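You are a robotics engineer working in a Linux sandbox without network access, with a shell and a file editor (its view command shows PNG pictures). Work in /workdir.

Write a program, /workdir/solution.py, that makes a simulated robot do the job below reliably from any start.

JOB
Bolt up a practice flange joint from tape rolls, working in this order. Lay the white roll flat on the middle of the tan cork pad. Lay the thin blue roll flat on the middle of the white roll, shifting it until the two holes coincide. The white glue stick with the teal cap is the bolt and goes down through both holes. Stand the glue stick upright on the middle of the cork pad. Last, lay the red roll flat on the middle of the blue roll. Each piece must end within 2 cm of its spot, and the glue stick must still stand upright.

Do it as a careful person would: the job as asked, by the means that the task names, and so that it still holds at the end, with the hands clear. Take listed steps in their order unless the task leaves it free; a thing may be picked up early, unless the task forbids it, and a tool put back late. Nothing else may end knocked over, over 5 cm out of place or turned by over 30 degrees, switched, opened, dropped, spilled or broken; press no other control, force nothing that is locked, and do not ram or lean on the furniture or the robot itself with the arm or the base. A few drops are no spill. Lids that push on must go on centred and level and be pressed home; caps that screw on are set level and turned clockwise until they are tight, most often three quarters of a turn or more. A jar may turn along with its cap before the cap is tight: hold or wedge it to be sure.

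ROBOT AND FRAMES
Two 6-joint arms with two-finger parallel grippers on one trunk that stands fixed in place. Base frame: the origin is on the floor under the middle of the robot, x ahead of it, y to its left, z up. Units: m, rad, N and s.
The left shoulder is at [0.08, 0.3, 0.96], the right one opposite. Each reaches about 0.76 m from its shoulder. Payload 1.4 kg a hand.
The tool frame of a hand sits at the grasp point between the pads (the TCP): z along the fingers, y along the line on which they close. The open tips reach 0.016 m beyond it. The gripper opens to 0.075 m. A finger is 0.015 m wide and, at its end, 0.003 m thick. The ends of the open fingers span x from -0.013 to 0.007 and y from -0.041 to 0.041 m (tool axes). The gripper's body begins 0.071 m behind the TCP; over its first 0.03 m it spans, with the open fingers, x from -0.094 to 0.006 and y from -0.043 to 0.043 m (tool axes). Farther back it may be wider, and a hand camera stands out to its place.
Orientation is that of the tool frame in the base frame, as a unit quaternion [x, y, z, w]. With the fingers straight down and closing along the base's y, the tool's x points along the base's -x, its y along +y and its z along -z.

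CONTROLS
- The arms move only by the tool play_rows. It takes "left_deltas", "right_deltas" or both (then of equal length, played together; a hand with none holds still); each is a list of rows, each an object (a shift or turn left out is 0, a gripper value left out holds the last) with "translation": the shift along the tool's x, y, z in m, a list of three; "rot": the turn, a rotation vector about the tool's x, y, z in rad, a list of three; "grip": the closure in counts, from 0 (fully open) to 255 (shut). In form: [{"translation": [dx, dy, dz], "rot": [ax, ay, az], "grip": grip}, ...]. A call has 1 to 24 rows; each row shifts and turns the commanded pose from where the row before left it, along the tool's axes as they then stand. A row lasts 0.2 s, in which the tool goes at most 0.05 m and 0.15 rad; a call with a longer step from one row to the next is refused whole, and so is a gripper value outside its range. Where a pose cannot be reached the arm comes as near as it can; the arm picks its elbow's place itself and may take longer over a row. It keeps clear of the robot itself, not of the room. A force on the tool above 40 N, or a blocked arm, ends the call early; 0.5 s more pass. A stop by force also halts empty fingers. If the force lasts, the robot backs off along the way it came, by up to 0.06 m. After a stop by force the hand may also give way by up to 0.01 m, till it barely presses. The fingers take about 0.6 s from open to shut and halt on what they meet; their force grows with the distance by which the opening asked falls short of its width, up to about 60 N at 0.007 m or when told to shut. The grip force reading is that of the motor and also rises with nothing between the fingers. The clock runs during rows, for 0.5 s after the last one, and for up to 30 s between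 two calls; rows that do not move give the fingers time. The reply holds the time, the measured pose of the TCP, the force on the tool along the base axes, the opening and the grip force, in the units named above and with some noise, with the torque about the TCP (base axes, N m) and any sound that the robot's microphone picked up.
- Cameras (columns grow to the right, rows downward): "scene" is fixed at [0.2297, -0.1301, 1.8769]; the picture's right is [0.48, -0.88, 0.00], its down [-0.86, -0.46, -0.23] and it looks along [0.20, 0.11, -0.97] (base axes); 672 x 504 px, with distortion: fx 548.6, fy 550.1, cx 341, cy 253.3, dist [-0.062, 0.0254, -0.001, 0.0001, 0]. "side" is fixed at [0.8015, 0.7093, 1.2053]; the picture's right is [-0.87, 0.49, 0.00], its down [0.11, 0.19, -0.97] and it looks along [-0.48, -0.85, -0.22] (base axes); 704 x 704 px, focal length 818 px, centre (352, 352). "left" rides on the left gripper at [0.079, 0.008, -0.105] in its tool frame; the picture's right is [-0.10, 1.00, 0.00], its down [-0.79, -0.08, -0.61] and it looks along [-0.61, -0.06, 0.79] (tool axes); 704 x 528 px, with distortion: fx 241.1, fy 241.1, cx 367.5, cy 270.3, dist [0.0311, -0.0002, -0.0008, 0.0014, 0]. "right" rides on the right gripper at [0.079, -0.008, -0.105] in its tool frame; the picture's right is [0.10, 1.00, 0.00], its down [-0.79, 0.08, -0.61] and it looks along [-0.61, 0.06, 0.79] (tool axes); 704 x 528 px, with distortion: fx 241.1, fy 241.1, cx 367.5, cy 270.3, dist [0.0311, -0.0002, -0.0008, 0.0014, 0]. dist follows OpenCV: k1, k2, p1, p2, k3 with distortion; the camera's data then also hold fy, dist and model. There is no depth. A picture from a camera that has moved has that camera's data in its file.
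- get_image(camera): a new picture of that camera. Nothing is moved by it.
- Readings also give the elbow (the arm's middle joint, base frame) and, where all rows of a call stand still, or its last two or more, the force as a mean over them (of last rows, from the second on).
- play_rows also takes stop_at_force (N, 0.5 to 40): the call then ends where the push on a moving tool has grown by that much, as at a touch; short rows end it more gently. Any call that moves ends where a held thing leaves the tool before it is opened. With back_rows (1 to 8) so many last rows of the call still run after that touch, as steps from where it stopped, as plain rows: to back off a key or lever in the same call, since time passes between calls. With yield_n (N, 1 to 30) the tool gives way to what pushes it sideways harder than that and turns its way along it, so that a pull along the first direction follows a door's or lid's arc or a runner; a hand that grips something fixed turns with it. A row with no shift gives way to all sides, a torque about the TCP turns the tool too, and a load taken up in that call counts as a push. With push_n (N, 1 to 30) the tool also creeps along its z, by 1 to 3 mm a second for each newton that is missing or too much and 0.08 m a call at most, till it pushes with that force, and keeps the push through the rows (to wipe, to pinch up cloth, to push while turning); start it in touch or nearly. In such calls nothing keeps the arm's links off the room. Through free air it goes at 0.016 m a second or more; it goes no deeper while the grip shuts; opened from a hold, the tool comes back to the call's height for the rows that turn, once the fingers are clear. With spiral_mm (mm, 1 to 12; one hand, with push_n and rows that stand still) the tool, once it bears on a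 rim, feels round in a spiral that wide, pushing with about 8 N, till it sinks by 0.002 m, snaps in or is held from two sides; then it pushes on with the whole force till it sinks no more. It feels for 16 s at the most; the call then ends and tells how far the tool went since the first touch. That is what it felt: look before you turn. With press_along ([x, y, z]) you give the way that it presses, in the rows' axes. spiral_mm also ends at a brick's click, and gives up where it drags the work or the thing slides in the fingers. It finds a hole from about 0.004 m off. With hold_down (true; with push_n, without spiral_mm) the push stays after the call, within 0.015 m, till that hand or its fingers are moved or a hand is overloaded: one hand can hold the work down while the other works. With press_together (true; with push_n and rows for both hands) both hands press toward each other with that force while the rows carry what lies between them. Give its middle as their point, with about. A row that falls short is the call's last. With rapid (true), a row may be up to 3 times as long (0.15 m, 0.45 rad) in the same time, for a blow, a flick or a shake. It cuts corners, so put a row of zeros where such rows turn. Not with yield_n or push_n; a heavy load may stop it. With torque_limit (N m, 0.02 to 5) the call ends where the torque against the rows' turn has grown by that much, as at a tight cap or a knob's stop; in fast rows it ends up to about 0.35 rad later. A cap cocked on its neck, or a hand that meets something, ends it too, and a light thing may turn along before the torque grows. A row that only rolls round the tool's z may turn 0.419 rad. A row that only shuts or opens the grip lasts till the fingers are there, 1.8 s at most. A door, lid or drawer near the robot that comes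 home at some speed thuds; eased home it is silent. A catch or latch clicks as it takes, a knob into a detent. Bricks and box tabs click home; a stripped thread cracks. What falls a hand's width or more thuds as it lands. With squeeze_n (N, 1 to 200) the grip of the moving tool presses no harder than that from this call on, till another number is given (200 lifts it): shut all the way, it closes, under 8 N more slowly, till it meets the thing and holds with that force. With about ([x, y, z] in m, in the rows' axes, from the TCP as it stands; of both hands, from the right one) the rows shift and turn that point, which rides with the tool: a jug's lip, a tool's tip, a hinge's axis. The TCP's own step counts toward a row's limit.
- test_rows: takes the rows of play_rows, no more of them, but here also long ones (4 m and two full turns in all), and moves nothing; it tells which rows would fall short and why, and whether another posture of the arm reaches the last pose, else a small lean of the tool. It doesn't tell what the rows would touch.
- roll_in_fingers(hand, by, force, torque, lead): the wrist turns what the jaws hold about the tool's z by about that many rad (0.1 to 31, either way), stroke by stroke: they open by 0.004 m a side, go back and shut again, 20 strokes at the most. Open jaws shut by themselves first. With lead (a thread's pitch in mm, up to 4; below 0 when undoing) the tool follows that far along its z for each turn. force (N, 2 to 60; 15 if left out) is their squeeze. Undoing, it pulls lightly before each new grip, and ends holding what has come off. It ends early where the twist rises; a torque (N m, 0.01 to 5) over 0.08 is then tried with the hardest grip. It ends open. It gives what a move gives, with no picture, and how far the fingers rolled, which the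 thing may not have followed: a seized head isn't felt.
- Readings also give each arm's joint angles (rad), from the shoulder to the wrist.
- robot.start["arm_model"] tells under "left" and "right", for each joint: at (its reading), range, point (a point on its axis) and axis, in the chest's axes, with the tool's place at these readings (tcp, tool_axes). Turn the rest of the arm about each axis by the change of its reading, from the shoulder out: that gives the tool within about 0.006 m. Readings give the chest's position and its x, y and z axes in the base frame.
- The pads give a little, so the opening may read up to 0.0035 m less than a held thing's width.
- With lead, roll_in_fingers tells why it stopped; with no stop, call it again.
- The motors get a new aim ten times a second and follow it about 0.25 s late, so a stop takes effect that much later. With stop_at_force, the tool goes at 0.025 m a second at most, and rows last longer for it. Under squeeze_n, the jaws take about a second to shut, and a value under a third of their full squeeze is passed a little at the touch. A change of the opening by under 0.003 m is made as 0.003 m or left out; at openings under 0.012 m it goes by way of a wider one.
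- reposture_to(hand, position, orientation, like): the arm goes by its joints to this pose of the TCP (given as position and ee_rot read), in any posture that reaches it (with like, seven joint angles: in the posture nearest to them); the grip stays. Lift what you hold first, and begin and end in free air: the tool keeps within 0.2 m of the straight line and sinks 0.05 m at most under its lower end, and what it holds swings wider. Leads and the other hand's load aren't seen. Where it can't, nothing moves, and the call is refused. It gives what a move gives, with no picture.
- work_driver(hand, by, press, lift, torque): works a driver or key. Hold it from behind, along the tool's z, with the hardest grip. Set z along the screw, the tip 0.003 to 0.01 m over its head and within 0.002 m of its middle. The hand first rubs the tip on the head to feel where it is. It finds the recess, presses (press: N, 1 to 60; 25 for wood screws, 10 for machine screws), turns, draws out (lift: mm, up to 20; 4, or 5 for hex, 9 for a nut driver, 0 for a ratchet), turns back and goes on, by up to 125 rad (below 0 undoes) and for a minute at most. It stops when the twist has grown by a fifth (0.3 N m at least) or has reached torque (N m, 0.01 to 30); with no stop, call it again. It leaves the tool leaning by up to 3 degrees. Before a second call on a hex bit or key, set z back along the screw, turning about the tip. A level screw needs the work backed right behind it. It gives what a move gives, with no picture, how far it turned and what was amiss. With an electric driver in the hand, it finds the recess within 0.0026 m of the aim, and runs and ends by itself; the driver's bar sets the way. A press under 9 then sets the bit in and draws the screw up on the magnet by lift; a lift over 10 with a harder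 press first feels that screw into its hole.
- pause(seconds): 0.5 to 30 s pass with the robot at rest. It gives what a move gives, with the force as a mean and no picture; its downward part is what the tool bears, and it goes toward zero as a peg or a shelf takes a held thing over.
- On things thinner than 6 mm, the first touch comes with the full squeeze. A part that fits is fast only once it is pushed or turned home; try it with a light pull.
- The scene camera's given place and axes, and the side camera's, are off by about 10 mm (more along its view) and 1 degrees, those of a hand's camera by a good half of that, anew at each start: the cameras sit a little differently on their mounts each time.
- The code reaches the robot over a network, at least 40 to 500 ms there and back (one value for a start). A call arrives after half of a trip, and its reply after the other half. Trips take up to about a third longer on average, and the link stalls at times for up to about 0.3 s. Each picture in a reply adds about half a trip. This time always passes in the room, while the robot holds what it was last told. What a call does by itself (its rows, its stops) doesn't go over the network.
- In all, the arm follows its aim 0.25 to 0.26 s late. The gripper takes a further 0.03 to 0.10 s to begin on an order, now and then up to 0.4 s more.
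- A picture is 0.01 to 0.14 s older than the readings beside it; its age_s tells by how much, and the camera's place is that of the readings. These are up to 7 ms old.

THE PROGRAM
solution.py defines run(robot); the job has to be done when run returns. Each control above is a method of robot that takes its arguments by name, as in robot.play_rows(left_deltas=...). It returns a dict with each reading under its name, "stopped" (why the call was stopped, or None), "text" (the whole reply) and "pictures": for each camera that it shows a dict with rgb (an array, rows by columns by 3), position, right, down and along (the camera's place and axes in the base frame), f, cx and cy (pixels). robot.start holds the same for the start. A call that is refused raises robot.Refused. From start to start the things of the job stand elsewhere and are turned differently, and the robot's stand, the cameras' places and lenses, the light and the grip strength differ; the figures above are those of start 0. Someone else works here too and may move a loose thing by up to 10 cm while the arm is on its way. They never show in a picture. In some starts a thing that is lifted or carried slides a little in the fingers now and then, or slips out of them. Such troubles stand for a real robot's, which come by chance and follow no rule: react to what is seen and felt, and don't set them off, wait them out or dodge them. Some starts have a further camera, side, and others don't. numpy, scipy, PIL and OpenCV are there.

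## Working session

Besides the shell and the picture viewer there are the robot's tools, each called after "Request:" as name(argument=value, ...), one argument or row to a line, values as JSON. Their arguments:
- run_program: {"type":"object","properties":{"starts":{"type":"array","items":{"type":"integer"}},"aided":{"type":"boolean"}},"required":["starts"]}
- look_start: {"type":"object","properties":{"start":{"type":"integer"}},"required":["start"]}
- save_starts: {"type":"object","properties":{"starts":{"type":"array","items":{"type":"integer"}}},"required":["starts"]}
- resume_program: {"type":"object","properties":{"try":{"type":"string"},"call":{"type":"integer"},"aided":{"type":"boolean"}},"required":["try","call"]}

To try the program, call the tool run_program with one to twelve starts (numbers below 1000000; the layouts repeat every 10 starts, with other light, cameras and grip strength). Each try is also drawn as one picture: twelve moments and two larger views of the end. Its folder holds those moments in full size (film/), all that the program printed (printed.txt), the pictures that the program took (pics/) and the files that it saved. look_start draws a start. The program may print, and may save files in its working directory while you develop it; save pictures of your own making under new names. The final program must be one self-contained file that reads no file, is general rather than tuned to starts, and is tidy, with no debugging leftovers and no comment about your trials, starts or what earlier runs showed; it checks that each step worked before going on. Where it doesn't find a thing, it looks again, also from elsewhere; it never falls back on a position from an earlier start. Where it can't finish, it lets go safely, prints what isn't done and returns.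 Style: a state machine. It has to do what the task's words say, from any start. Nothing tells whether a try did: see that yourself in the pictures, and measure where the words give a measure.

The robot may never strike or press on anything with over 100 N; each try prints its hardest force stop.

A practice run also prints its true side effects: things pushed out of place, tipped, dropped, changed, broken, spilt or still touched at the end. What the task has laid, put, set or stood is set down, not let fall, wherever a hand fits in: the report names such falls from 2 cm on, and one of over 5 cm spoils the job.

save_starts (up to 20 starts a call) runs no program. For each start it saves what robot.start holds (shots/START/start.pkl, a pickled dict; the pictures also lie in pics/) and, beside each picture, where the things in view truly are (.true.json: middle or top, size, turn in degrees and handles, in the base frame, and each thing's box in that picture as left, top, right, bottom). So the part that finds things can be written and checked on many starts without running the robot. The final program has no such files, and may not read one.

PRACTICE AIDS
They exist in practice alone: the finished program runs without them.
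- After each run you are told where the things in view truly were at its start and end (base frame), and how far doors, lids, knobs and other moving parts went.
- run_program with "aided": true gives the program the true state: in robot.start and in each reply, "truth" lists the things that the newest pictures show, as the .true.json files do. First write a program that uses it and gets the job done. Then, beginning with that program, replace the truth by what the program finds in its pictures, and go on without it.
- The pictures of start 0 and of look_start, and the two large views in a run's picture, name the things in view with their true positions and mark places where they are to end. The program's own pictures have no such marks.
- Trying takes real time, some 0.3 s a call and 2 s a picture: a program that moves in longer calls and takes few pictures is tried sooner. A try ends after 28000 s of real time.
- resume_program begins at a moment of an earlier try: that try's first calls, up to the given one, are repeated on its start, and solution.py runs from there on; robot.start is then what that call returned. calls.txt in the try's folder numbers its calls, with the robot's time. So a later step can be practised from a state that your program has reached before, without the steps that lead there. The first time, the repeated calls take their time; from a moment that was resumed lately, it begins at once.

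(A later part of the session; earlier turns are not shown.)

```bash
cd /workdir/dev; cat p0_head.py p1_vision.py
```

```text
"""Bolts up a practice flange joint: white roll, blue roll, glue stick and red roll on a cork pad.

The overhead camera keeps a map of the bench. Each hand's camera measures a part relative to the
fingers just before they take it or set it down. A state machine looks, takes the first step of
the job that is not done, does it and looks again.
"""
from collections import Counter
from copy import copy
from dataclasses import dataclass

import cv2
import numpy as np
from scipy.spatial.transform import Rotation

UP = np.array([0.0, 0.0, 1.0])
BENCH_Z = 0.90
BORE = 0.0384
WALL = 0.045  # from a roll's axis to the middle of its pinched wall
RADIUS = {"white": 0.055, "blue": 0.056, "red": 0.055, "stick": 0.0121, "pad": 0.068}
CORE = {"white": 0.039, "blue": 0.041, "red": 0.039}  # where the tape ends and the card core begins
HEIGHT = {"white": 0.048, "blue": 0.025, "red": 0.048, "stick": 0.097, "pad": 0.008}
PAD_HALF = np.array([0.060, 0.045])
CAP_LENGTH = 0.0386
BAND = (0.0156, 0.019)  # the teal ring on the stick, from its foot
ROLLS = ("white", "blue", "red")

STEPS = ("white", "blue", "stick", "red")
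SUPPORT = {"white": "pad", "blue": "white", "stick": "pad", "red": "blue"}
LANDMARK = {"white": "pad", "blue": "white", "stick": "blue", "red": "blue"}
ENTRY = {"white": 0.055, "blue": 0.018, "stick": 0.087, "red": 0.037}  # the straight way down
LABEL = {"white": "white roll", "blue": "blue roll", "red": "red roll", "stick": "glue stick",
         "pad": "cork pad"}


class Trouble(Exception):
    """A step did not go as planned."""


# ---------------------------------------------------------------------------------- geometry

def unit(v):
    return v / (np.linalg.norm(v, axis=-1, keepdims=True) + 1e-12)


def turn(vector):
    vector = np.asarray(vector, float)
    return Rotation.from_rotvec(vector.reshape(-1, 3)).as_matrix().reshape(vector.shape + (3,))


def rotvec(matrix):
    return Rotation.from_matrix(matrix.reshape(-1, 3, 3)).as_rotvec().reshape(matrix.shape[:-1])


def about(axis, angle):
    """Turns by one or many angles about the x (0), y (1) or z (2) axis."""
    return turn(np.multiply.outer(angle, np.eye(3)[axis]))


def rotate(matrix, vector):
    return np.einsum("...ij,...j->...i", matrix, vector)


def swing(a, b):
    """The shortest turn that takes direction a to direction b."""
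    normal = np.cross(a, b)
    return turn(unit(normal) * np.arctan2(np.linalg.norm(normal), a @ b))


def heading(angle):
    return np.stack([np.cos(angle), np.sin(angle), np.zeros_like(angle)], axis=-1)


def pointing(bearing, tilt):
    """Tool axes with the fingers tilted from straight down toward a bearing, closing level."""
    return about(2, bearing) @ about(1, np.pi - tilt)


def apart(a, b):
    """Level distance between points."""
    return np.linalg.norm(a[..., :2] - b[..., :2], axis=-1)


def ramp(x, low, high):
    return np.clip((x - low) / (high - low), 0.0, 1.0)


def corner_distance(beside, above):
    """Signed distance from a block, given the distances beyond its side and beyond its top."""
    inside = np.minimum(np.maximum(beside, above), 0)
    return np.sqrt(np.maximum(beside, 0) ** 2 + np.maximum(above, 0) ** 2) + inside


def spread(shift, twist):
    """The covariance of a shift and a turn with these standard deviations."""
    return np.diag(np.append(np.broadcast_to(shift, 3), np.broadcast_to(twist, 3)) ** 2)


def lever(arm):
    """Maps a shift and a turn about one point to those about a point at an arm from it."""
    return np.block([[np.eye(3), np.cross(np.eye(3), arm).T], [np.zeros((3, 3)), np.eye(3)]])


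@dataclass
class Pose:
    """One pose or an array of poses."""
    p: np.ndarray
    R: np.ndarray

    def __matmul__(self, other):
        return Pose(self.p + rotate(self.R, other.p), self.R @ other.R)

    def __getitem__(self, index):
        return Pose(self.p[index], self.R[index])

    def inverse(self):
        return Pose(-self.R.T @ self.p, self.R.T)

    def apply(self, points):
        offset = self.p if self.p.ndim == 1 else self.p[..., None, :]
        return points @ np.swapaxes(self.R, -1, -2) + offset

    def shifted(self, by):
        return Pose(self.p + by, self.R)

    def toward(self, other, shares):
        shares = np.asarray(shares)[..., None]
        return Pose(self.p + shares * (other.p - self.p),
                    self.R @ turn(shares * rotvec(self.R.T @ other.R)))

    def distance(self, other):
        """How far and by what angle another pose lies from this one."""
        return np.linalg.norm(other.p - self.p), np.linalg.norm(rotvec(self.R.T @ other.R))

    @property
    def axis(self):
        return self.R[..., 2]

    @property
    def lean(self):
        return np.arccos(np.clip(self.R[..., 2, 2], -1.0, 1.0))

    @property
    def level(self):
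        return self.lean < 0.03


ORIGIN = Pose(np.zeros(3), np.eye(3))


# ------------------------------------------------------------------------------------ vision

COLOURS = ("white", "blue", "red", "teal", "white top", "blue top", "red top", "teal top", "tan", "dark")
FEWEST_EDGES = 20


def balanced(rgb):
    """The picture with the room's greys made neutral and of a set brightness."""
    pixels = rgb[::6, ::6].reshape(-1, 3) + 4.0
    pixels = pixels[(pixels.max(axis=1) < 250) & (pixels.min(axis=1) > 30)]
    tints, grey = np.log(pixels / pixels[:, 1:2]), np.zeros(3)
    for width in (0.15, 0.1, 0.07, 0.07, 0.05):
        weights = np.exp(-0.5 * np.sum((tints - grey) ** 2, axis=1) / width ** 2)
        grey = weights @ tints / weights.sum()
    gain = np.exp(-grey) * np.clip(200 / np.percentile(pixels[weights > 0.3, 1], 90), 0.8, 1.6)
    return np.minimum(rgb * gain, 255 * gain.min()).astype(np.float32)


def colour_maps(rgb):
    """How well each pixel fits each of COLOURS, from 0 to 1."""
    r, g, b = np.moveaxis(rgb + 4.0, -1, 0)
    u, v = np.log(r / g), np.log(b / g)
    bright = rgb.max(axis=-1)
    sides = [
        ramp(np.abs(u - 0.03), 0.19, 0.12) * ramp(np.abs(v + 0.05), 0.23, 0.15) * ramp(g, 45, 75),
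        ramp(v - u, 0.15, 0.33) * ramp(v, 0.08, 0.18) * ramp(bright, 12, 25),
        ramp(u + 0.5 * (v + 0.05).clip(-0.2, 0.3), 0.38, 0.58) * ramp(bright, 22, 40),
        ramp(u, -0.20, -0.38) * ramp(np.abs(v), 0.26, 0.15),
    ]
    glare = 0.8 * ramp(bright, 140, 185)
    tan = ramp(u + v, -0.03, -0.11) * ramp(u, 0.0, 0.06) * ramp(u, 0.58, 0.43) * ramp(g, 45, 70)
    dark = ramp(bright, 130, 85) * ramp(np.abs(u), 0.6, 0.4) * ramp(np.abs(v), 0.8, 0.55)
    return np.array(sides + [np.maximum(side, glare) for side in sides] + [tan, dark], np.float32)


def camera_pose(picture):
    axes = np.array([picture["right"], picture["down"], picture["along"]]).T
    return Pose(np.array(picture["position"], float), turn(rotvec(axes)))


class View:
    """One picture, with its camera's pose in the frame in which things are to be measured."""

    def __init__(self, picture, camera):
        self.rgb = cv2.GaussianBlur(balanced(picture["rgb"]), (0, 0), 0.7)
        self.tone = np.sqrt(self.rgb)
        self.colour = colour_maps(self.rgb)
        self.hidden = np.zeros(self.rgb.shape[:2], np.uint8)
        self.camera = camera
        self.focal = np.array([picture["f"], picture.get("fy", picture["f"])])
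        self.centre = np.array([picture["cx"], picture["cy"]])
        self.dist = np.array(picture.get("dist", np.zeros(5)), float)

    def project(self, points):
        local = (points - self.camera.p) @ self.camera.R
        depth = np.maximum(local[..., 2], 1e-3)
        x, y = np.clip(local[..., 0] / depth, -2, 2), np.clip(local[..., 1] / depth, -2, 2)
        k1, k2, p1, p2, k3 = self.dist
        r2 = x * x + y * y
        gain = 1 + r2 * (k1 + r2 * (k2 + r2 * k3))
        bent = np.stack([x * gain + 2 * p1 * x * y + p2 * (r2 + 2 * x * x),
                         y * gain + p1 * (r2 + 2 * y * y) + 2 * p2 * x * y], axis=-1)
        return bent * self.focal + self.centre

    def sample(self, layer, pixels):
        """Values of a layer at a two-dimensional array of pixels; zero outside the picture."""
        return cv2.remap(layer, pixels.astype(np.float32), None, cv2.INTER_LINEAR)

    def frames(self, pixels):
        return np.all((pixels > 3) & (pixels < np.array(self.hidden.shape[::-1]) - 4), axis=-1)

    def shows(self, pixels):
        rows, cols = self.hidden.shape
        x, y = np.moveaxis(np.rint(pixels).astype(int), -1, 0)
        return self.frames(pixels) & (self.hidden[y.clip(0, rows - 1), x.clip(0, cols - 1)] == 0)

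    def hide(self, points, grow=3):
        """Masks the outline of a convex body that stands in front of what is sought."""
        hull = cv2.convexHull(np.rint(self.project(points)).astype(np.int32))
        cv2.fillConvexPoly(self.hidden, hull, 1)
        cv2.polylines(self.hidden, [hull], True, 1, 2 * grow)


class Edges:
    """Points along the visible edges of a model, each with the colour that lies on its inside."""

    def __init__(self):
        self.rows = []

    def add(self, points, inward, colour, crease=False):
        if len(points) > 1:
            along = unit(np.gradient(points, axis=0))
            kind = np.tile([COLOURS.index(colour), crease], (len(points), 1))
            self.rows.append(np.hstack([points, along, np.broadcast_to(inward, points.shape), kind]))

    def line(self, a, b, count, inward, colour, crease=False):
        shares = (np.arange(count)[:, None] + 0.5) / count
        self.add(a + shares * (b - a), inward, colour, crease)

    def arc(self, radius, z, start, end, count, inward, colour, crease=False):
        """inward: the radial and the axial part of the way from the edge into the colour."""
        angles = start + (end - start) * (np.arange(count) + 0.5) / max(count, 1)
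        radial = np.column_stack([np.cos(angles), np.sin(angles), np.zeros(count)])
        self.add(radius * radial + z * UP, inward[0] * radial + inward[1] * UP, colour, crease)

    def table(self):
        return np.vstack(self.rows)


def cylinder_sides(edges, eye, radius, low, high, count, colour):
    """Adds the two side outlines; returns the bearing of the eye and the half arc that faces it."""
    bearing = np.arctan2(eye[1], eye[0])
    half = np.arccos(min(1.0, radius / (np.hypot(eye[0], eye[1]) + 1e-9)))
    if half > 0.3:
        for angle in (bearing - half, bearing + half):
            out = heading(angle)
            edges.line(radius * out + low * UP, radius * out + high * UP, count, -out, colour)
    return bearing, half


def roll_edges(name, eye):
    edges, radius, top = Edges(), RADIUS[name], HEIGHT[name] / 2
    distance = np.linalg.norm(eye)
    flank = np.hypot(eye[0], eye[1]) / distance * HEIGHT[name] / distance
    bearing, half = cylinder_sides(edges, eye, radius, -top, top, int(min(12, 60 * flank)), name)
    near, count = (bearing - half, bearing + half), int(22 * half)
    edges.arc(radius, -top, *near, count, (-0.05, 1), name)
    face = ramp((eye[2] - top) / distance, 0.05, 0.4)  # how open the top face lies to the eye
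    edges.arc(radius, top, near[1], near[0] + 2 * np.pi, int(22 * (np.pi - half) * face), (-1, 0), name + " top")
    edges.arc(CORE[name], top, 0, 2 * np.pi, int(44 * face), (1, 0), name + " top")
    if flank > 0.06:
        edges.arc(radius, top, *near, count, (0, -1), name, crease=eye[2] > top - 0.05 * distance)
    return edges.table()


def stick_edges(eye, sunk):
    """sunk: the stick stands in the shade of a roll's hole, where little but its top is seen."""
    edges, radius, top = Edges(), RADIUS["stick"], HEIGHT["stick"] / 2
    seam = top - (0.024 if sunk else CAP_LENGTH)
    bearing, half = cylinder_sides(edges, eye, radius, seam, top - 0.004, 8 if sunk else 12, "teal")
    near = (bearing - 0.8 * half, bearing + 0.8 * half)
    far = (bearing + half, bearing - half + 2 * np.pi)
    edges.arc(radius - 0.0015, top - 0.001, *(far if eye[2] > top else near), 8, (-0.3, -1), "teal top")
    if sunk:
        edges.arc(radius - 0.0008, top - 0.001, 0, 2 * np.pi, 20, (-1, 0), "teal top", crease=True)
        return edges.table()
    cylinder_sides(edges, eye, radius, -top + 0.002, seam, 14, "white")
    edges.arc(radius, seam, *near, 8, (0, 1), "teal")
    edges.arc(radius, -top, *near, 8, (0, 1), "white")
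    if np.linalg.norm(eye) < 0.25:
        edges.arc(radius, BAND[0] - top, *near, 5, (0, -1), "white")
        edges.arc(radius, BAND[1] - top, *near, 5, (0, 1), "white")
    return edges.table()


def pad_edges():
    edges = Edges()
    corners = np.array([[1, 1, 1], [-1, 1, 1], [-1, -1, 1], [1, -1, 1]]) * np.append(PAD_HALF, HEIGHT["pad"] / 2)
    for a, b in zip(corners, np.roll(corners, -1, axis=0)):
        edges.line(a, b, 24, unit(np.cross(UP, b - a)), "tan")
    return edges.table()


def finger_edges(width, mirror):
    """The outline of the open fingers in the tool frame; the left gripper mirrors the right one."""
    edges = Edges()
    for side in (-1, 1):
        def at(x, y, z):
            return np.array([x, side * (width / 2 + y), z])
        inward = np.array([0.0, -side, 0.0])
        edges.line(at(0.0062, 0.002, 0.017), at(0.0067, 0.0071, -0.0123), 10, inward, "dark")
        edges.line(at(0.0067, 0.0071, -0.0123), at(0.0061, 0.0237, -0.0503), 14, inward, "dark")
        edges.line(at(-0.0079, 0.0, 0.0128), at(-0.0452, 0.002, -0.0282), 14, -inward, "dark")
    rack = np.array([0.0076, mirror * (0.013 - width / 2), -0.064])
    edges.line(rack, rack + [0, mirror * 0.016, 0], 8, -UP, "dark")
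    return edges.table()


def part_distance(name, pose, points):
    """The signed distance of points from a part, taken as a slab, a tube or a cylinder."""
    arm = points - pose.p
    if name == "pad":
        return corner_distance((np.abs(arm @ pose.R[:, :2]) - PAD_HALF).max(axis=-1), arm[..., 2] - HEIGHT[name] / 2)
    along = arm @ pose.axis
    out = np.sqrt(np.maximum(np.einsum("...i,...i", arm, arm) - along ** 2, 0))
    beside = np.maximum(out - RADIUS[name], BORE - out if name in ROLLS else -1.0)
    return corner_distance(beside, np.abs(along) - HEIGHT[name] / 2)


def part_model(name, others=()):
    """The part's edges as seen from an eye; others: (name, pose in its frame) of what may hide them."""
    sunk = any(other in ROLLS and np.linalg.norm(pose.p) < BORE for other, pose in others)

    def model(eye):
        table = roll_edges(name, eye) if name in ROLLS else stick_edges(eye, sunk) if name == "stick" else pad_edges()
        for other, pose in others:
            points = table[:, None, :3]
            rays = unit(eye - points)
            reach = np.sum((pose.p - points) * rays, axis=-1, keepdims=True) + np.linspace(-0.06, 0.06, 25)[:, None]
            gaps = part_distance(other, pose, points + reach.clip(0.002, np.linalg.norm(eye)) * rays)
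            table = table[gaps.min(axis=1) > -0.0003]
        return table
    return model


def laid_out(view, model, pose):
    """The model's edge points at a pose: places, pixels, outward picture normals and kinds."""
    table = model(pose.inverse().apply(view.camera.p))
    points = pose.apply(table[:, :3])
    pixels = view.project(points)
    along = unit(view.project(points + 1e-4 * table[:, 3:6] @ pose.R.T) - pixels)
    inward = view.project(points + 1e-4 * table[:, 6:9] @ pose.R.T) - pixels
    normals = along[:, ::-1] * [1, -1]
    normals *= -np.sign(np.sum(normals * inward, axis=1, keepdims=True))
    return points, pixels, normals, table[:, 9].astype(int), table[:, 10] > 0


def edge_strength(view, inner, outer, colour, crease):
    """How much pairs of pixels look like the two sides of an edge; edge points run along axis 0."""
    own_in, own_out = np.zeros(inner.shape[:2]), np.zeros(inner.shape[:2])
    for k in np.unique(colour):
        own_in[colour == k] = view.sample(view.colour[k], inner[colour == k])
        own_out[colour == k] = view.sample(view.colour[k], outer[colour == k])
    step = np.linalg.norm(view.sample(view.tone, inner) - view.sample(view.tone, outer), axis=-1)
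    alike = np.where(crease[:, None], 0.0, 0.45 * own_out)
    return own_in * (1 - alike) * step / (step + 1.2) * view.shows(inner) * view.shows(outer)


def search(view, model, pose, doubt):
    """Samples poses round a guess; returns the few that fit best and how many pixels they may be off."""
    points, pixels, normals, colour, crease = laid_out(view, model, pose)
    if view.shows(pixels).sum() < FEWEST_EDGES:
        return [pose], 3.0
    thin = slice(None, None, 2)
    arms, normals, shape = (points - pose.p)[thin, None], normals[thin, None], np.linalg.cholesky(doubt).T
    random = np.random.default_rng(0)
    trials, reach = 1.3 * random.normal(size=(2500, 6)), None
    for stage, share in enumerate((0.4, 0.16, 0.0)):
        moves = trials @ shape
        moved = view.project(arms + np.cross(moves[:, 3:], arms) + moves[:, :3] + pose.p)
        reach = reach or np.clip(0.6 * np.median(np.abs(np.sum((moved - pixels[thin, None]) * normals, -1))), 3, 10)
        gap = max(2.0, reach * (1 - 0.25 * stage))
        score = edge_strength(view, moved - gap * normals, moved + gap * normals, colour[thin], crease[thin])
        best = trials[np.argsort(0.003 * np.sum(trials ** 2, axis=1) - score.mean(axis=0))[:20]]
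        trials = np.vstack([best, np.repeat(best, 40, axis=0) + share * random.normal(size=(800, 6))])
    return [Pose(pose.p + move[:3], turn(move[3:]) @ pose.R) for move in best[[0, 6, 19]] @ shape] + [pose], reach


def find_edges(view, pixels, normals, colour, crease, reach):
    """For each edge point, how far along its normal the picture's edge lies, and how clear it is."""
    steps = np.arange(-reach - 1, reach + 1.01, 0.5)
    line = pixels[:, None] + steps[:, None] * normals[:, None]
    across = normals[:, None]
    slope = np.linalg.norm(view.sample(view.tone, line + across) - view.sample(view.tone, line - across),
                           axis=-1)
    strength = edge_strength(view, line - 2.2 * across, line + 2.2 * across, colour, crease)
    peak = (slope >= np.roll(slope, 1, axis=1)) & (slope > np.roll(slope, -1, axis=1))
    peak[:, [0, -1]] = False
    merit = strength * peak * slope / (slope + 0.6)
    k = np.argmax(merit * np.exp(-0.5 * (steps / reach) ** 2), axis=1).clip(1, len(steps) - 2)
    rows = np.arange(len(k))
    before, at, after = slope[rows, k - 1], slope[rows, k], slope[rows, k + 1]
    offset = steps[k] + 0.25 * (after - before) / np.maximum(2 * at - before - after, 1e-6)
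    return offset.clip(-reach - 1, reach + 1), ramp(merit[rows, k], 0.05, 0.3)


@dataclass
class Fit:
    pose: Pose
    shown: int  # how many of the model's edge points are in view
    hits: float  # how many of these lie on an edge of the picture
    change: np.ndarray  # the shift and the turn from the guess
    doubt: np.ndarray  # their covariance
    surprise: float  # their size, against what was expected

    @property
    def share(self):
        return self.hits / max(self.shown, FEWEST_EDGES)

    @property
    def clear(self):
        return self.share > 0.55 + 0.008 * self.surprise

    @property
    def merit(self):
        return self.hits - 0.4 * (self.shown - self.hits) - 0.5 * self.surprise


def refine(views, pose, guess, doubt, reach):
    """Draws the models of (view, model) pairs that share one pose onto the pictures' edges."""
    prior = np.linalg.inv(doubt)
    for reach in (reach, reach, 0.7 * reach, 0.5 * reach, 3, 2.5, 2.5):
        reach = max(reach, 2.5)
        slopes, offsets, weights, shown = [np.zeros((0, 6))], [[]], [[]], 0
        for view, model in views:
            points, pixels, normals, colour, crease = laid_out(view, model, pose)
            if not view.shows(pixels).any():
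                continue
            offset, weight = find_edges(view, pixels, normals, colour, crease, reach)
            shift = np.stack([np.sum((view.project(points + 1e-5 * e) - pixels) * normals, axis=1)
                              for e in np.eye(3)], axis=1) / 1e-5
            slopes.append(np.hstack([shift, np.cross(points - pose.p, shift)]))
            offsets.append(offset)
            weights.append(weight)
            shown += view.shows(pixels).sum()
        slope, offset, weight = (np.concatenate(a) for a in (slopes, offsets, weights))
        change, step = np.append(pose.p - guess.p, rotvec(pose.R @ guess.R.T)), np.zeros(6)
        for scale in (0.7 * reach, 0.4 * reach, 0.3 * reach):
            trust = 0.15 * weight / (1 + ((offset - slope @ step) / scale) ** 2) ** 2
            information = slope.T @ (trust[:, None] * slope) + prior
            step = np.linalg.solve(information, slope.T @ (trust * offset) - prior @ change)
        pose, change = Pose(pose.p + step[:3], turn(step[3:]) @ pose.R), change + step
    hits = np.sum(weight * ramp(np.abs(offset - slope @ step), 2.2, 1.2))
    return Fit(pose, shown, hits, change, np.linalg.inv(information), change @ prior @ change)


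def locate(view, model, guess, doubt):
    """The best fit of a model near a guess; doubt is the covariance of its shift and turn."""
    starts, reach = search(view, model, guess, doubt)
    return max((refine([(view, model)], start, guess, doubt, reach) for start in starts), key=lambda fit: fit.merit)
```

```bash
cd /workdir/dev; cat p2_map.py p3_arm.py
```

```text
# ------------------------------------------------------------------------- the map of the bench

CELL = 0.0025
GRID_X, GRID_Y = np.meshgrid(np.arange(0.2, 1.05, CELL), np.arange(-0.7, 0.7, CELL), indexing="ij")
SMALL_THINGS, LARGE_THINGS = 0.04, 0.11  # how high unknown things are taken to be


def resting(name, xy, floor, R=ORIGIN.R):
    return Pose(np.array([xy[0], xy[1], floor + HEIGHT[name] / 2]), R)


def seat_height(name):
    """The height on which a part stands in the finished joint."""
    return seat_height(SUPPORT[name]) + HEIGHT[SUPPORT[name]] if name in SUPPORT else BENCH_Z


def skin(name, pose):
    """Points all over a part."""
    circle = heading(np.arange(24) * np.pi / 12)
    if name == "pad":
        rim = np.array([[1, 1, 0], [-1, 1, 0], [-1, -1, 0], [1, -1, 0]]) * np.append(PAD_HALF, 0)
    else:
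        rim = np.vstack([RADIUS[name] * circle, WALL * circle]) if name in ROLLS else RADIUS[name] * circle
    return pose.apply(np.vstack([rim + share * HEIGHT[name] * UP for share in np.linspace(-0.5, 0.5, 7)]))


def underside(name, pose):
    return skin(name, pose)[:, 2].min()


def plane_pixels(view, z):
    return view.project(np.dstack([GRID_X, GRID_Y, np.full(GRID_X.shape, z)]))


def cells(points):
    i = np.rint((points[..., 0] - GRID_X[0, 0]) / CELL).astype(int).clip(0, GRID_X.shape[0] - 1)
    j = np.rint((points[..., 1] - GRID_Y[0, 0]) / CELL).astype(int).clip(0, GRID_X.shape[1] - 1)
    return i, j


def gap_to(mask):
    """Each cell's distance from the nearest cell of a mask."""
    gaps = cv2.distanceTransform((~mask).astype(np.uint8), cv2.DIST_L2, cv2.DIST_MASK_PRECISE)
    return np.minimum(gaps * CELL, 1.0)


def without_slivers(mask, radius):
    return mask & (gap_to(gap_to(~mask) > radius) <= 1.5 * radius)


def hull_of(mask):
    hull = np.zeros(mask.shape, np.uint8)
    if mask.any():
        cv2.fillConvexPoly(hull, cv2.convexHull(cv2.findNonZero(mask.astype(np.uint8))), 1)
    return hull > 0


def templates(name, level):
    """(yaw, template) pairs: positive where the part's colour lies, negative round it."""
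    x, y = np.meshgrid(*[np.arange(-36, 37) * CELL] * 2, indexing="ij")
    r = np.hypot(x, y)
    if name == "pad":
        shapes = []
        for yaw in np.radians(np.arange(0, 180, 12)):
            out = np.maximum(np.abs(x * np.cos(yaw) + y * np.sin(yaw)) - PAD_HALF[0],
                             np.abs(y * np.cos(yaw) - x * np.sin(yaw)) - PAD_HALF[1])
            shapes.append((yaw, out < 0, (out > 0.002) & (out < 0.015)))
    elif name == "stick":
        shapes = [(0.0, r < 0.011, (r > 0.032) & (r < 0.05))]
    elif level:
        face = (r > BORE + 0.002) & (r < RADIUS[name])
        shapes = [(0.0, face, (r < 0.034) | (np.abs(r - 0.074) < 0.006))]
    else:
        shapes = [(0.0, r < 0.06, np.abs(r - 0.084) < 0.006)]
    return [(yaw, (on / on.sum() - off / off.sum()).astype(np.float32)) for yaw, on, off in shapes]


def candidates(view, name, floor, region=True, level=True):
    """Up to two poses, resting at a given height, at which the picture looks most like the part."""
    layer = view.colour[COLOURS.index({"pad": "tan", "stick": "teal"}.get(name, name))] * (view.hidden == 0)
    if name == "white":
        layer = layer * ramp(view.rgb[..., 1], 110, 210)
    top = floor + HEIGHT[name] - (0.012 if name == "stick" else 0.0)
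    layer = view.sample(layer, plane_pixels(view, top))
    shapes = templates(name, level)
    scores = region * np.array([cv2.filter2D(layer, -1, t, borderType=cv2.BORDER_CONSTANT) for _, t in shapes])
    found = []
    while len(found) < 2 and scores.max() > (0.25 if level else 0.15):
        k, i, j = np.unravel_index(np.argmax(scores), scores.shape)
        found.append(resting(name, (GRID_X[i, j], GRID_Y[i, j]), floor, about(2, shapes[k][0])))
        scores[:, max(i - 16, 0):i + 17, max(j - 16, 0):j + 17] = 0
    return found


def tumbled(view, name, upright):
    """The leaning or lying poses that fit best where the picture has the colour of an upright part."""
    patch = (HEIGHT[name] - CAP_LENGTH) / 2 * UP if name == "stick" else np.zeros(3)
    steps = np.arange(-6, 7) * (0.002 if name == "stick" else 0.004)
    shifts = np.array([[x, y, 0.0] for x in steps for y in steps])
    found = []
    for lean in np.radians(np.arange(12, 92, 13)):
        for bearing in np.linspace(0, 2 * np.pi, round(32 * np.sin(lean)), endpoint=False):
            R = turn(lean * heading(bearing))
            pose = Pose(upright.apply(patch) - R @ patch, R)
            points, _, normals, colour, crease = laid_out(view, part_model(name), pose)
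            pixels, across = view.project(points[:, None] + shifts), 2 * normals[:, None]
            score = np.sum(edge_strength(view, pixels - across, pixels + across, colour, crease) - 0.15, axis=0)
            found.append((score.max(), pose.shifted(shifts[score.argmax()])))
    return [pose for _, pose in sorted(found, key=lambda pair: -pair[0])[:5]]


def convincing(name, fit):
    return fit.share > ({"stick": 0.45, "pad": 0.66}.get(name, 0.55) if fit.pose.level else 0.7)


def overhead_pose(picture):
    """The fixed camera's pose, raised or lowered till the parts' sizes put them on the bench."""
    view, errors = View(picture, camera_pose(picture)), []
    for name in ("white", "red", "pad"):
        for guess in candidates(view, name, BENCH_Z)[:1]:
            fit = locate(view, part_model(name), guess, spread([0.004, 0.004, 0.02], [0.004, 0.004, 0.1]))
            if convincing(name, fit):
                errors.append(fit.pose.p[2] - guess.p[2])
    return view.camera.shifted(-np.median(errors or [0.0]) * UP)


class Bench:
    """Where the parts lie, and where other things take up room."""

    def __init__(self):
        self.parts = {}
        self.wood = None
        self.places = np.zeros(GRID_X.shape, bool)  # where parts have been seen
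        self.bare = np.zeros(GRID_X.shape, bool)  # where the bench's wood has been seen
        self.things = np.zeros(GRID_X.shape, bool)
        self.usable = np.ones(GRID_X.shape, bool)  # where a part may be
        self.edge_gap = np.zeros(GRID_X.shape)
        self.thing_gaps = []

    def without(self, name):
        bench = copy(self)
        bench.parts = {other: pose for other, pose in self.parts.items() if other != name}
        return bench

    def in_joint(self, pose):
        return "pad" in self.parts and apart(pose.p, self.parts["pad"].p) < 0.04

    def seat(self, name):
        """Where a part belongs: on its support, or where that is going to be."""
        support = self.parts.get(SUPPORT[name])
        return resting(name, (support if support and self.in_joint(support) else self.parts["pad"]).p, seat_height(name))

    def covers(self, name):
        """The parts that lie or lean on this one."""
        pose = self.parts[name]
        return [other for other, place in self.without(name).parts.items()
                if (place.p[2] > pose.p[2] + 0.02 if place.level == pose.level else pose.level)
                and part_distance(name, pose, skin(other, place)).min() < 0.004]

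    def miss(self, name):
        """How far a part lies from its spot; infinite unless it rests level at the right height."""
        if name not in self.parts or "pad" not in self.parts:
            return np.inf
        pose, seat = self.parts[name], self.seat(name)
        level = pose.lean < 0.1 and abs(pose.p[2] - seat.p[2]) < 0.006
        return apart(pose.p, seat.p) if level else np.inf

    def model(self, name, pose):
        """The edge model of a part at a pose, less what the other parts hide."""
        return part_model(name, [(other, pose.inverse() @ place) for other, place in self.parts.items()
                                 if other not in (name, "pad")])

    def overlap(self, name, poses):
        """How deep a part at these poses would reach into the other parts; below zero, its gap from them."""
        gaps = [part_distance(other, place, skin(name, poses)).min(axis=-1)
                for other, place in self.without(name).parts.items()]
        return -np.min(gaps, axis=0) if gaps else -np.ones(poses.p.shape[:-1])

    def settled(self, name, pose, eye):
        """The lowest free pose along the line of sight."""
        ray = (eye - pose.p) / (eye - pose.p)[2]
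        poses = pose.shifted((BENCH_Z - underside(name, pose) + np.arange(0, 0.14, 0.002)[:, None]) * ray)
        return Pose(poses.p[np.argmax(self.overlap(name, poses) < 0.003)], pose.R)

    def propped(self, name, pose):
        """Whether a part that is not level lies on its side or leans on another."""
        points = skin(name, pose)
        raised = points[points[:, 2] > points[:, 2].min() + 0.007]
        gaps = [part_distance(other, place, raised).min() for other, place in self.without(name).parts.items()]
        return pose.lean > 1.4 or min(gaps, default=1.0) < 0.005

    def likelihood(self, name, fit):
        """A fit's merit, less if the part would lie inside another one or lean on nothing."""
        weight = 1.0 if fit.pose.level else 0.85 if self.propped(name, fit.pose) else 0.3
        return fit.merit * weight * (0.7 if name != "pad" and self.overlap(name, fit.pose) > 0.0055 else 1.0)

    def level_fit(self, view, name, guess, doubt=0.0):
        doubt = spread(np.array([0.004, 0.004, 0.001]) + doubt, np.array([0.004, 0.004, 0.1]) + 4 * doubt)
        fit = locate(view, self.model(name, guess), guess, doubt)
        fit.pose = Pose(np.append(fit.pose.p[:2], guess.p[2]), swing(fit.pose.axis, UP) @ fit.pose.R)
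        return fit

    def level_fits(self, view, name, doubt):
        floors = [(BENCH_Z, self.usable)]
        for other, place in self.without(name).parts.items():
            if place.level and (other == "pad" or other in ROLLS and name in ROLLS):
                near = np.hypot(GRID_X - place.p[0], GRID_Y - place.p[1]) < 0.055
                floors.append((place.p[2] + HEIGHT[other] / 2, near))
        return [self.level_fit(view, name, guess, doubt)
                for floor, region in floors for guess in candidates(view, name, floor, region)]

    def tumbled_fits(self, view, name, doubt):
        doubt = spread(0.004 + doubt, 0.1)
        for upright in candidates(view, name, BENCH_Z, self.usable, level=False):
            for pose in tumbled(view, name, upright):
                for _ in range(2):
                    guess = self.settled(name, pose, view.camera.p)
                    fit = refine([(view, self.model(name, guess))], guess, guess, doubt, 3)
                    pose = fit.pose
                if name in ROLLS and pose.axis[2] < 0:
                    fit.pose = Pose(pose.p, pose.R @ about(0, np.pi))
                yield fit

    def find(self, view, name, doubt=0.0):
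        """Looks for a part all over a picture, whose camera's pose may be off by some doubt."""
        def best(fits):
            return max((fit for fit in fits if convincing(name, fit) and self.usable[cells(fit.pose.p)]),
                       default=None, key=lambda fit: self.likelihood(name, fit))

        fit = best(self.level_fits(view, name, doubt))
        if name != "pad" and (fit is None or fit.share < 0.7 or self.likelihood(name, fit) < fit.merit):
            fit = best([*filter(None, [fit]), *self.tumbled_fits(view, name, doubt)])
        return fit and fit.pose

    def update(self, view, name):
        """Maps a part anew, unless an arm or a roll on top of it hides its place."""
        known = self.parts.get(name)
        covers = self.covers(name) if known else []
        in_sight = view.shows(view.project(skin(name, known))).mean() if known else 1.0
        if in_sight < 0.7 or any(cover in ROLLS and self.parts[cover].level for cover in covers):
            return
        fit = known and known.level and self.level_fit(view, name, known)
        pose = fit.pose if fit and fit.share > (0.6 if name == "stick" else 0.7) else self.find(view, name)
        if pose and (in_sight > 0.9 or apart(pose.p, known.p) < 0.12):
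            self.parts[name] = pose
        elif known and not covers and in_sight > 0.9:
            del self.parts[name]

    def map_things(self, view):
        """Finds the bench's front and left edges, and marks what is neither bare wood nor a part."""
        for name, pose in self.parts.items():
            view.hide(skin(name, pose))
        pixels = plane_pixels(view, BENCH_Z)
        seen = view.shows(pixels)
        r, g, b = np.moveaxis(np.log(view.sample(view.rgb, pixels) + 4.0), -1, 0)
        tint = np.dstack([r - g, b - g, g])
        self.places[cells(np.array([pose.p for pose in self.parts.values()]))] = True
        if self.wood is None:
            self.wood = np.median(tint[seen & (gap_to(hull_of(self.places)) < 0.07)], axis=0)
        redder, bluer, lighter = np.moveaxis(tint - self.wood, -1, 0)
        wooden = (np.abs(redder - 0.03) < 0.17) & (np.abs(bluer) < 0.25) & (np.abs(lighter + 0.35) < 0.75)
        bare = without_slivers(seen & wooden & (redder > -0.07) & (lighter > -0.5), 0.008)
        _, labels, stats, _ = cv2.connectedComponentsWithStats(bare.astype(np.uint8))
        self.bare |= labels == 1 + np.argmax(stats[1:, cv2.CC_STAT_AREA])
        columns = cells(np.array([[0.0, -0.1], [0.0, 0.1]]))[1]
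        right, left = GRID_X[hull_of(self.bare)[:, columns].argmax(axis=0), 0]
        slant = (left - right) / 0.2
        along = GRID_Y + slant * GRID_X
        self.edge_gap = np.minimum(GRID_X - (left + right) / 2 - slant * GRID_Y, along[self.bare].max() - along)
        self.things = np.where(seen, ~wooden, self.things) | ~view.frames(pixels)
        things = without_slivers(self.things & (self.edge_gap > 0), 0.008)
        large = without_slivers(gap_to(gap_to(things) > 0.02) > 0.02, 0.06)
        self.thing_gaps = [(gap_to(things), SMALL_THINGS), (gap_to(large), LARGE_THINGS)]
        self.usable = (self.edge_gap > -0.03) & (~large | (gap_to(self.bare) < 0.02) | (gap_to(self.places) < 0.06))

    def clearance(self, points, skip=()):
        """The distance of points from the bench and from all that is on it."""
        height = points[..., 2] - BENCH_Z
        nearest, index = height, cells(points)
        for gap, tall in self.thing_gaps:
            nearest = np.minimum(nearest, corner_distance(gap[index] - CELL, height - tall))
        for name, pose in self.parts.items():
            if name not in skip:
                nearest = np.minimum(nearest, part_distance(name, pose, points))
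        return nearest

    def room_for(self, name, places):
        """The free margin round a part that would stand on the bare bench at these places."""
        index = cells(places)
        room = np.minimum(self.edge_gap[index], self.thing_gaps[0][0][index])
        for other, pose in self.parts.items():
            if other != name:
                room = np.minimum(room, apart(places, pose.p) - RADIUS[other])
        return room - RADIUS[name]


# ------------------------------------------------------------------------------------- the arms

FULL_OPENING = 0.075
ELBOW_BEND = 0.24  # the elbow's reading when the arm is straight
PLAY = np.array([3.5, 12.5, 9.0, 6.0, 4.5, 4.5]) * 1e-3  # by how much each joint trails its aim
STRETCH = np.array([0.0, -0.49, 1.0, -0.51, 0.0, 0.0])  # bends the elbow with the hand staying in line
LEVEL_DOUBT = spread([0.0025, 0.0025, 0.0012], [0.008, 0.008, 0.02])  # of a mapped part's pose
LEANING_DOUBT = spread([0.005, 0.005, 0.004], 0.07)
STRAY_DOUBT = spread([0.010, 0.010, 0.004], 0.12)
FINGER_BALLS = np.array([[0.000, 0.002, 0.010, 0.006], [0.000, 0.003, -0.010, 0.006],
                         [-0.003, 0.007, -0.031, 0.009], [-0.007, 0.012, -0.055, 0.013],
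                         [-0.028, 0.003, -0.022, 0.007], [-0.050, 0.008, -0.055, 0.014]])
BODY_BALLS = np.array([[x, y, -0.085, 0.016] for x in (-0.010, -0.044, -0.078) for y in (-0.03, 0.0, 0.03)]
                      + [[-0.044, 0, -0.120, 0.034], [-0.044, 0, -0.166, 0.042], [0.020, 0, -0.115, 0.010],
                         [0.048, 0, -0.113, 0.010], [0.083, 0, -0.111, 0.019]])


def hand_balls(width):
    """The gripper and its camera as balls (x, y, z, radius) in the tool frame."""
    finger = FINGER_BALLS + [0, width / 2, 0, 0]
    return np.vstack([finger, finger * [1, -1, 1, 1], BODY_BALLS])


def part_balls(name, pose):
    radius = 0.012
    levels = np.linspace(-1, 1, round(HEIGHT[name] / 2 / radius)) * (HEIGHT[name] / 2 - radius)
    rim = (RADIUS[name] - radius) * heading(np.arange(12 if name in ROLLS else 1) * np.pi / 6)
    centres = pose.apply(np.vstack([rim + level * UP for level in levels]))
    return np.column_stack([centres, np.full(len(centres), radius)])


def box_round(centres, radius):
    return np.vstack([centres + side * radius * axis for side in (-1, 1) for axis in np.eye(3)])


class Chain:
    """Kinematics of an arm: swivel, shoulder, elbow, wrist pitch, wrist yaw and roll."""

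    def __init__(self, model, chest):
        point, axis = np.array(model["point"]) + chest, np.array(model["axis"])
        upper, fore = point[3] - point[1], point[4] - point[3]
        self.base = np.append(point[0, :2], point[1, 2])
        self.out = apart(point[1], point[0])
        self.links = np.linalg.norm([upper, fore, np.cross(point[5] - point[4], axis[5])], axis=1)
        wrist = point[6] + axis[6] * ((point[5] - point[6]) @ axis[6])
        self.wrist = np.array(model["tool_axes"]) @ (wrist - np.array(model["tcp"]) - chest)
        self.low = np.array([-1.5, -1.5, 0.2, -1.52, -1.52, -2.04])
        self.high = np.array([1.5, 2.04, 2.78, 1.52, 1.52, 2.04])

    def solve(self, pose):
        """Joint angles for poses, and how far (m) each pose lies inside the arm's reach."""
        upper, fore, hand = self.links
        wrist = pose.p + pose.R @ self.wrist - self.base
        swivel = np.arctan2(wrist[..., 1], wrist[..., 0])
        local = about(2, -swivel) @ pose.R
        pitch = np.arctan2(local[..., 0, 2], local[..., 2, 2]) % (2 * np.pi)
        yaw = np.arcsin(local[..., 1, 2].clip(-1, 1))
        roll = np.arctan2(local[..., 1, 0], local[..., 1, 1])
        out = np.hypot(wrist[..., 0], wrist[..., 1]) - self.out - hand * np.sin(pitch)
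        up = wrist[..., 2] - hand * np.cos(pitch)
        span = np.hypot(out, up)
        elbow = np.arccos(((span ** 2 - upper ** 2 - fore ** 2) / (2 * upper * fore)).clip(-1, np.cos(self.low[2])))
        shoulder = np.arctan2(out, up) - np.arctan2(fore * np.sin(elbow), upper + fore * np.cos(elbow))
        joints = np.stack([swivel, shoulder, elbow, pitch - shoulder - elbow - ELBOW_BEND, yaw, roll], axis=-1)
        margin = np.minimum(joints - self.low + [0, 0, 1, 0, 0, 0], self.high - joints).min(axis=-1)
        return joints, np.minimum(upper + fore - 0.003 - span, 0.2 * margin)

    def pose(self, joints):
        swivel, shoulder, elbow, bend, yaw, roll = joints.clip(self.low, self.high)
        angles = np.cumsum([shoulder, elbow, bend + ELBOW_BEND])
        wrist = (self.out + self.links @ np.sin(angles)) * heading(swivel) + self.links @ np.cos(angles) * UP
        R = about(2, swivel) @ about(1, angles[2]) @ about(0, -yaw) @ about(2, roll)
        return Pose(self.base + wrist - R @ self.wrist, R)


class Hand:
    """One arm. Poses given to it and by it are in the map's frame; the readings differ a little."""

    def __init__(self, robot, side):
        self.robot, self.side = robot, side
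        self.outward = 1 if side == "left" else -1
        self.chain = Chain(robot.start["arm_model"][side], np.array(robot.start["chest position"]))
        self.read(robot.start)
        self.command = self.reading
        self.grip = 0
        self.driven = np.zeros(6)  # the side from which each joint was last moved
        self.droop = np.zeros(6)
        self.offset = np.zeros(6)  # shift and turn from the reading to the true pose
        self.doubt = spread(0.018, 0.04)
        self.mount = self.given_mount = self.reading.inverse() @ camera_pose(robot.start["pictures"][side])
        self.held, self.hold = None, None

    def read(self, reply):
        axes = Rotation.from_quat(reply[self.side + "_ee_rot"]).as_matrix()
        self.reading = Pose(np.array(reply[self.side + "_position"]), axes)
        self.elbow = np.array(reply[self.side + "_elbow"])
        self.width = reply[self.side + "_width"]

    @property
    def pose(self):
        return Pose(self.reading.p + self.offset[:3], turn(self.offset[3:]) @ self.reading.R)

    @property
    def shoulder(self):
        return self.chain.base + self.offset[:3]

    def as_read(self, pose):
        return Pose(pose.p - self.offset[:3], turn(-self.offset[3:]) @ pose.R)

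    def slack(self, poses):
        return self.chain.solve(self.as_read(poses))[1]

    def station(self, outward, reach, height, tilt):
        """A pose at a bearing from the shoulder, counted away from the robot's middle."""
        bearing = self.outward * np.radians(outward)
        place = self.chain.base * [1, 1, 0] + reach * heading(bearing) + height * UP
        return Pose(place + self.offset[:3], pointing(bearing, np.radians(tilt)))

    def balls(self):
        balls = hand_balls(self.width)
        return np.vstack([balls, part_balls(self.held, self.hold)]) if self.held else balls

    def play(self, rows, **options):
        reply = self.robot.play_rows(**{self.side + "_deltas": rows}, **options)
        self.read(reply)
        if reply["stopped"] or "out of reach" in reply["text"]:
            self.command, self.driven = self.reading, np.zeros(6)
            raise Trouble(f"the {self.side} arm stopped: {reply['stopped'] or 'out of reach'}")

    def follow(self, path, step=0.03, free=True):
        """Moves through poses, aiming beyond them by the joints' play and droop."""
        joints = self.chain.solve(self.reading)[0]
        rows = []
        for k, pose in enumerate(path):
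            previous, joints = joints, self.chain.solve(self.as_read(pose))[0]
            self.driven = np.clip(self.driven + (joints - previous) / 0.003, -1, 1)
            aim = self.chain.pose(joints + self.droop + PLAY * self.driven)
            way, angle = self.command.distance(aim)
            length = max(way / step, angle / (4 * step), angle / 0.14)
            if length < 0.5 and k < len(path) - 1:
                continue
            count = max(1, int(np.ceil(length)))
            for point in self.command.toward(aim, np.arange(1, count + 1) / count):
                row = self.command.inverse() @ point
                rows.append({"translation": row.p.tolist(), "rot": rotvec(row.R).tolist(), "grip": self.grip})
                self.command = point
        for k in range(0, len(rows), 24):
            self.play(rows[k:k + 24])
        if free:
            lag = self.chain.solve(self.command)[0] - self.chain.solve(self.reading)[0]
            lag -= PLAY * self.driven
            self.droop = np.clip(lag - (lag[2] - np.clip(lag[2], -0.03, 0.03)) * STRETCH, -0.07, 0.07)

    def move(self, goal, within=0.002, step=0.02):
        """Goes straight to a pose and corrects until the readings show it."""
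        way, angle = self.pose.distance(goal)
        count = 1 + int(max(way / 0.015, angle / 0.06))
        self.follow(list(self.pose.toward(goal, np.arange(1, count + 1) / count)), step)
        nearest = self.chain.pose(self.chain.solve(self.as_read(goal))[0])
        for attempt in range(3):
            way, angle = self.reading.distance(nearest)
            if way < within and angle < 10 * within:
                return
            if attempt and self.reading.p[2] > nearest.p[2] + 0.012:
                raise Trouble(f"the {self.side} hand is held up")
            self.follow([goal], step)

    def set_width(self, width, **options):
        self.grip = int(np.clip(round(255 * (1 - width / FULL_OPENING)), 0, 255))
        self.play([{"grip": self.grip}], **options)

    def picture(self):
        return self.robot.get_image(camera=self.side)["pictures"][self.side]

    def view(self):
        """A new picture in the map's frame, with the gripper masked."""
        picture = self.picture()
        self.reading = camera_pose(picture) @ self.given_mount.inverse()
        self.doubt += spread(0.001, 0.006)
        view = View(picture, self.pose @ self.mount)
        finger = np.array([[7, 0, 17], [7, 3, 17], [-10, 0, 16], [7, 25, -55], [7, 25, -70], [-85, 0, -68]])
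        for side in (-1, 1):
            view.hide(self.pose.apply((finger / 1000 + [0, self.width / 2, 0]) * [1, side, 1]))
        view.hide(self.pose.apply(np.array([[x, y, z] for x in (0.008, -0.09) for y in (-0.045, 0.045)
                                            for z in (-0.064, -0.13)])))
        return view

    def hide_in(self, view):
        """Masks this arm in a picture from a fixed camera."""
        elbow, wrist = self.elbow + self.offset[:3], self.pose.apply(self.chain.wrist)
        margin = 0.015 + np.sqrt(self.doubt[0, 0])
        view.hide(box_round(np.array([self.shoulder, elbow]), 0.08))
        view.hide(box_round(np.array([elbow, wrist + 0.06 * UP, wrist]), 0.06 + margin))
        for ball in self.balls():
            view.hide(box_round(self.pose.apply(ball[:3])[None], ball[3] + margin))

    def calibrate(self):
        """Finds how the camera sits on the gripper, from the fingers' outline at two openings."""
        views = []
        for width in (FULL_OPENING, 0.044):
            self.set_width(width)
            edges = finger_edges(self.width, -self.outward)
            views.append((View(self.picture(), self.mount), lambda eye, edges=edges: edges))
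        doubt = spread(0.006, 0.008)
        starts = [locate(view, model, ORIGIN, doubt).pose for view, model in views]
        fit = max((refine(views, start, ORIGIN, doubt, 4) for start in starts), key=lambda fit: fit.hits)
        if fit.share > 0.6:
            self.mount = fit.pose.inverse() @ self.mount
        return fit.share > 0.6

    def sight(self, view, model, known):
        """Fits a mapped part in this hand's picture and, if it is there, corrects the offset by it."""
        slope = -lever(known.p - self.pose.p)
        doubt = slope @ self.doubt @ slope.T + (LEVEL_DOUBT if known.level else LEANING_DOUBT)
        view.camera = self.pose @ self.mount
        fit = locate(view, model, known, doubt)
        if fit.clear:
            seen = self.pose.inverse() @ fit.pose
            gain = self.doubt @ slope.T @ np.linalg.inv(doubt)
            self.offset += gain @ fit.change
            self.doubt -= gain @ (doubt - fit.doubt) @ gain.T
            fit.pose = self.pose @ seen
        return fit

    def look(self, view, bench, target=None):
        """Sights the mapped parts that are in view, the target last; returns the target's fit."""
        if self.held:
            view.hide(skin(self.held, self.pose @ self.hold))
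        models = {name: bench.model(name, pose) for name, pose in bench.parts.items()}
        size = {name: view.shows(laid_out(view, models[name], pose)[1]).sum() / apart(pose.p, view.camera.p)
                for name, pose in bench.parts.items()}
        for name in sorted(models, key=size.get, reverse=True)[:3]:
            self.sight(view, models[name], bench.parts[name])
        return target and self.sight(view, models[target], bench.parts[target])

    def check_hold(self, view, bench):
        """Measures how the held part sits in the fingers."""
        expected = self.pose @ self.hold
        slope = lever(expected.p - self.pose.p)
        model = bench.model(self.held, expected)
        fit = locate(view, model, expected, slope @ spread(0.003, 0.04) @ slope.T)
        for pivot in (0.0, -0.3, 0.3):
            guess = self.pose @ Pose(np.zeros(3), about(1, pivot)) @ self.hold
            other = locate(view, model, guess, slope @ spread(0.007, 0.13) @ slope.T)
            fit = other if other.merit > fit.merit + 10 * abs(pivot) else fit
            if fit.share > 0.75:
                break
        if fit.clear and fit.shown > 2 * FEWEST_EDGES:
            self.hold = self.pose.inverse() @ Pose(fit.pose.p, swing(expected.axis, fit.pose.axis) @ expected.R)
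        return fit

    def forget_some(self):
        """The offset changes with the arm's posture and load."""
        self.doubt += spread(0.004, 0.018)
```

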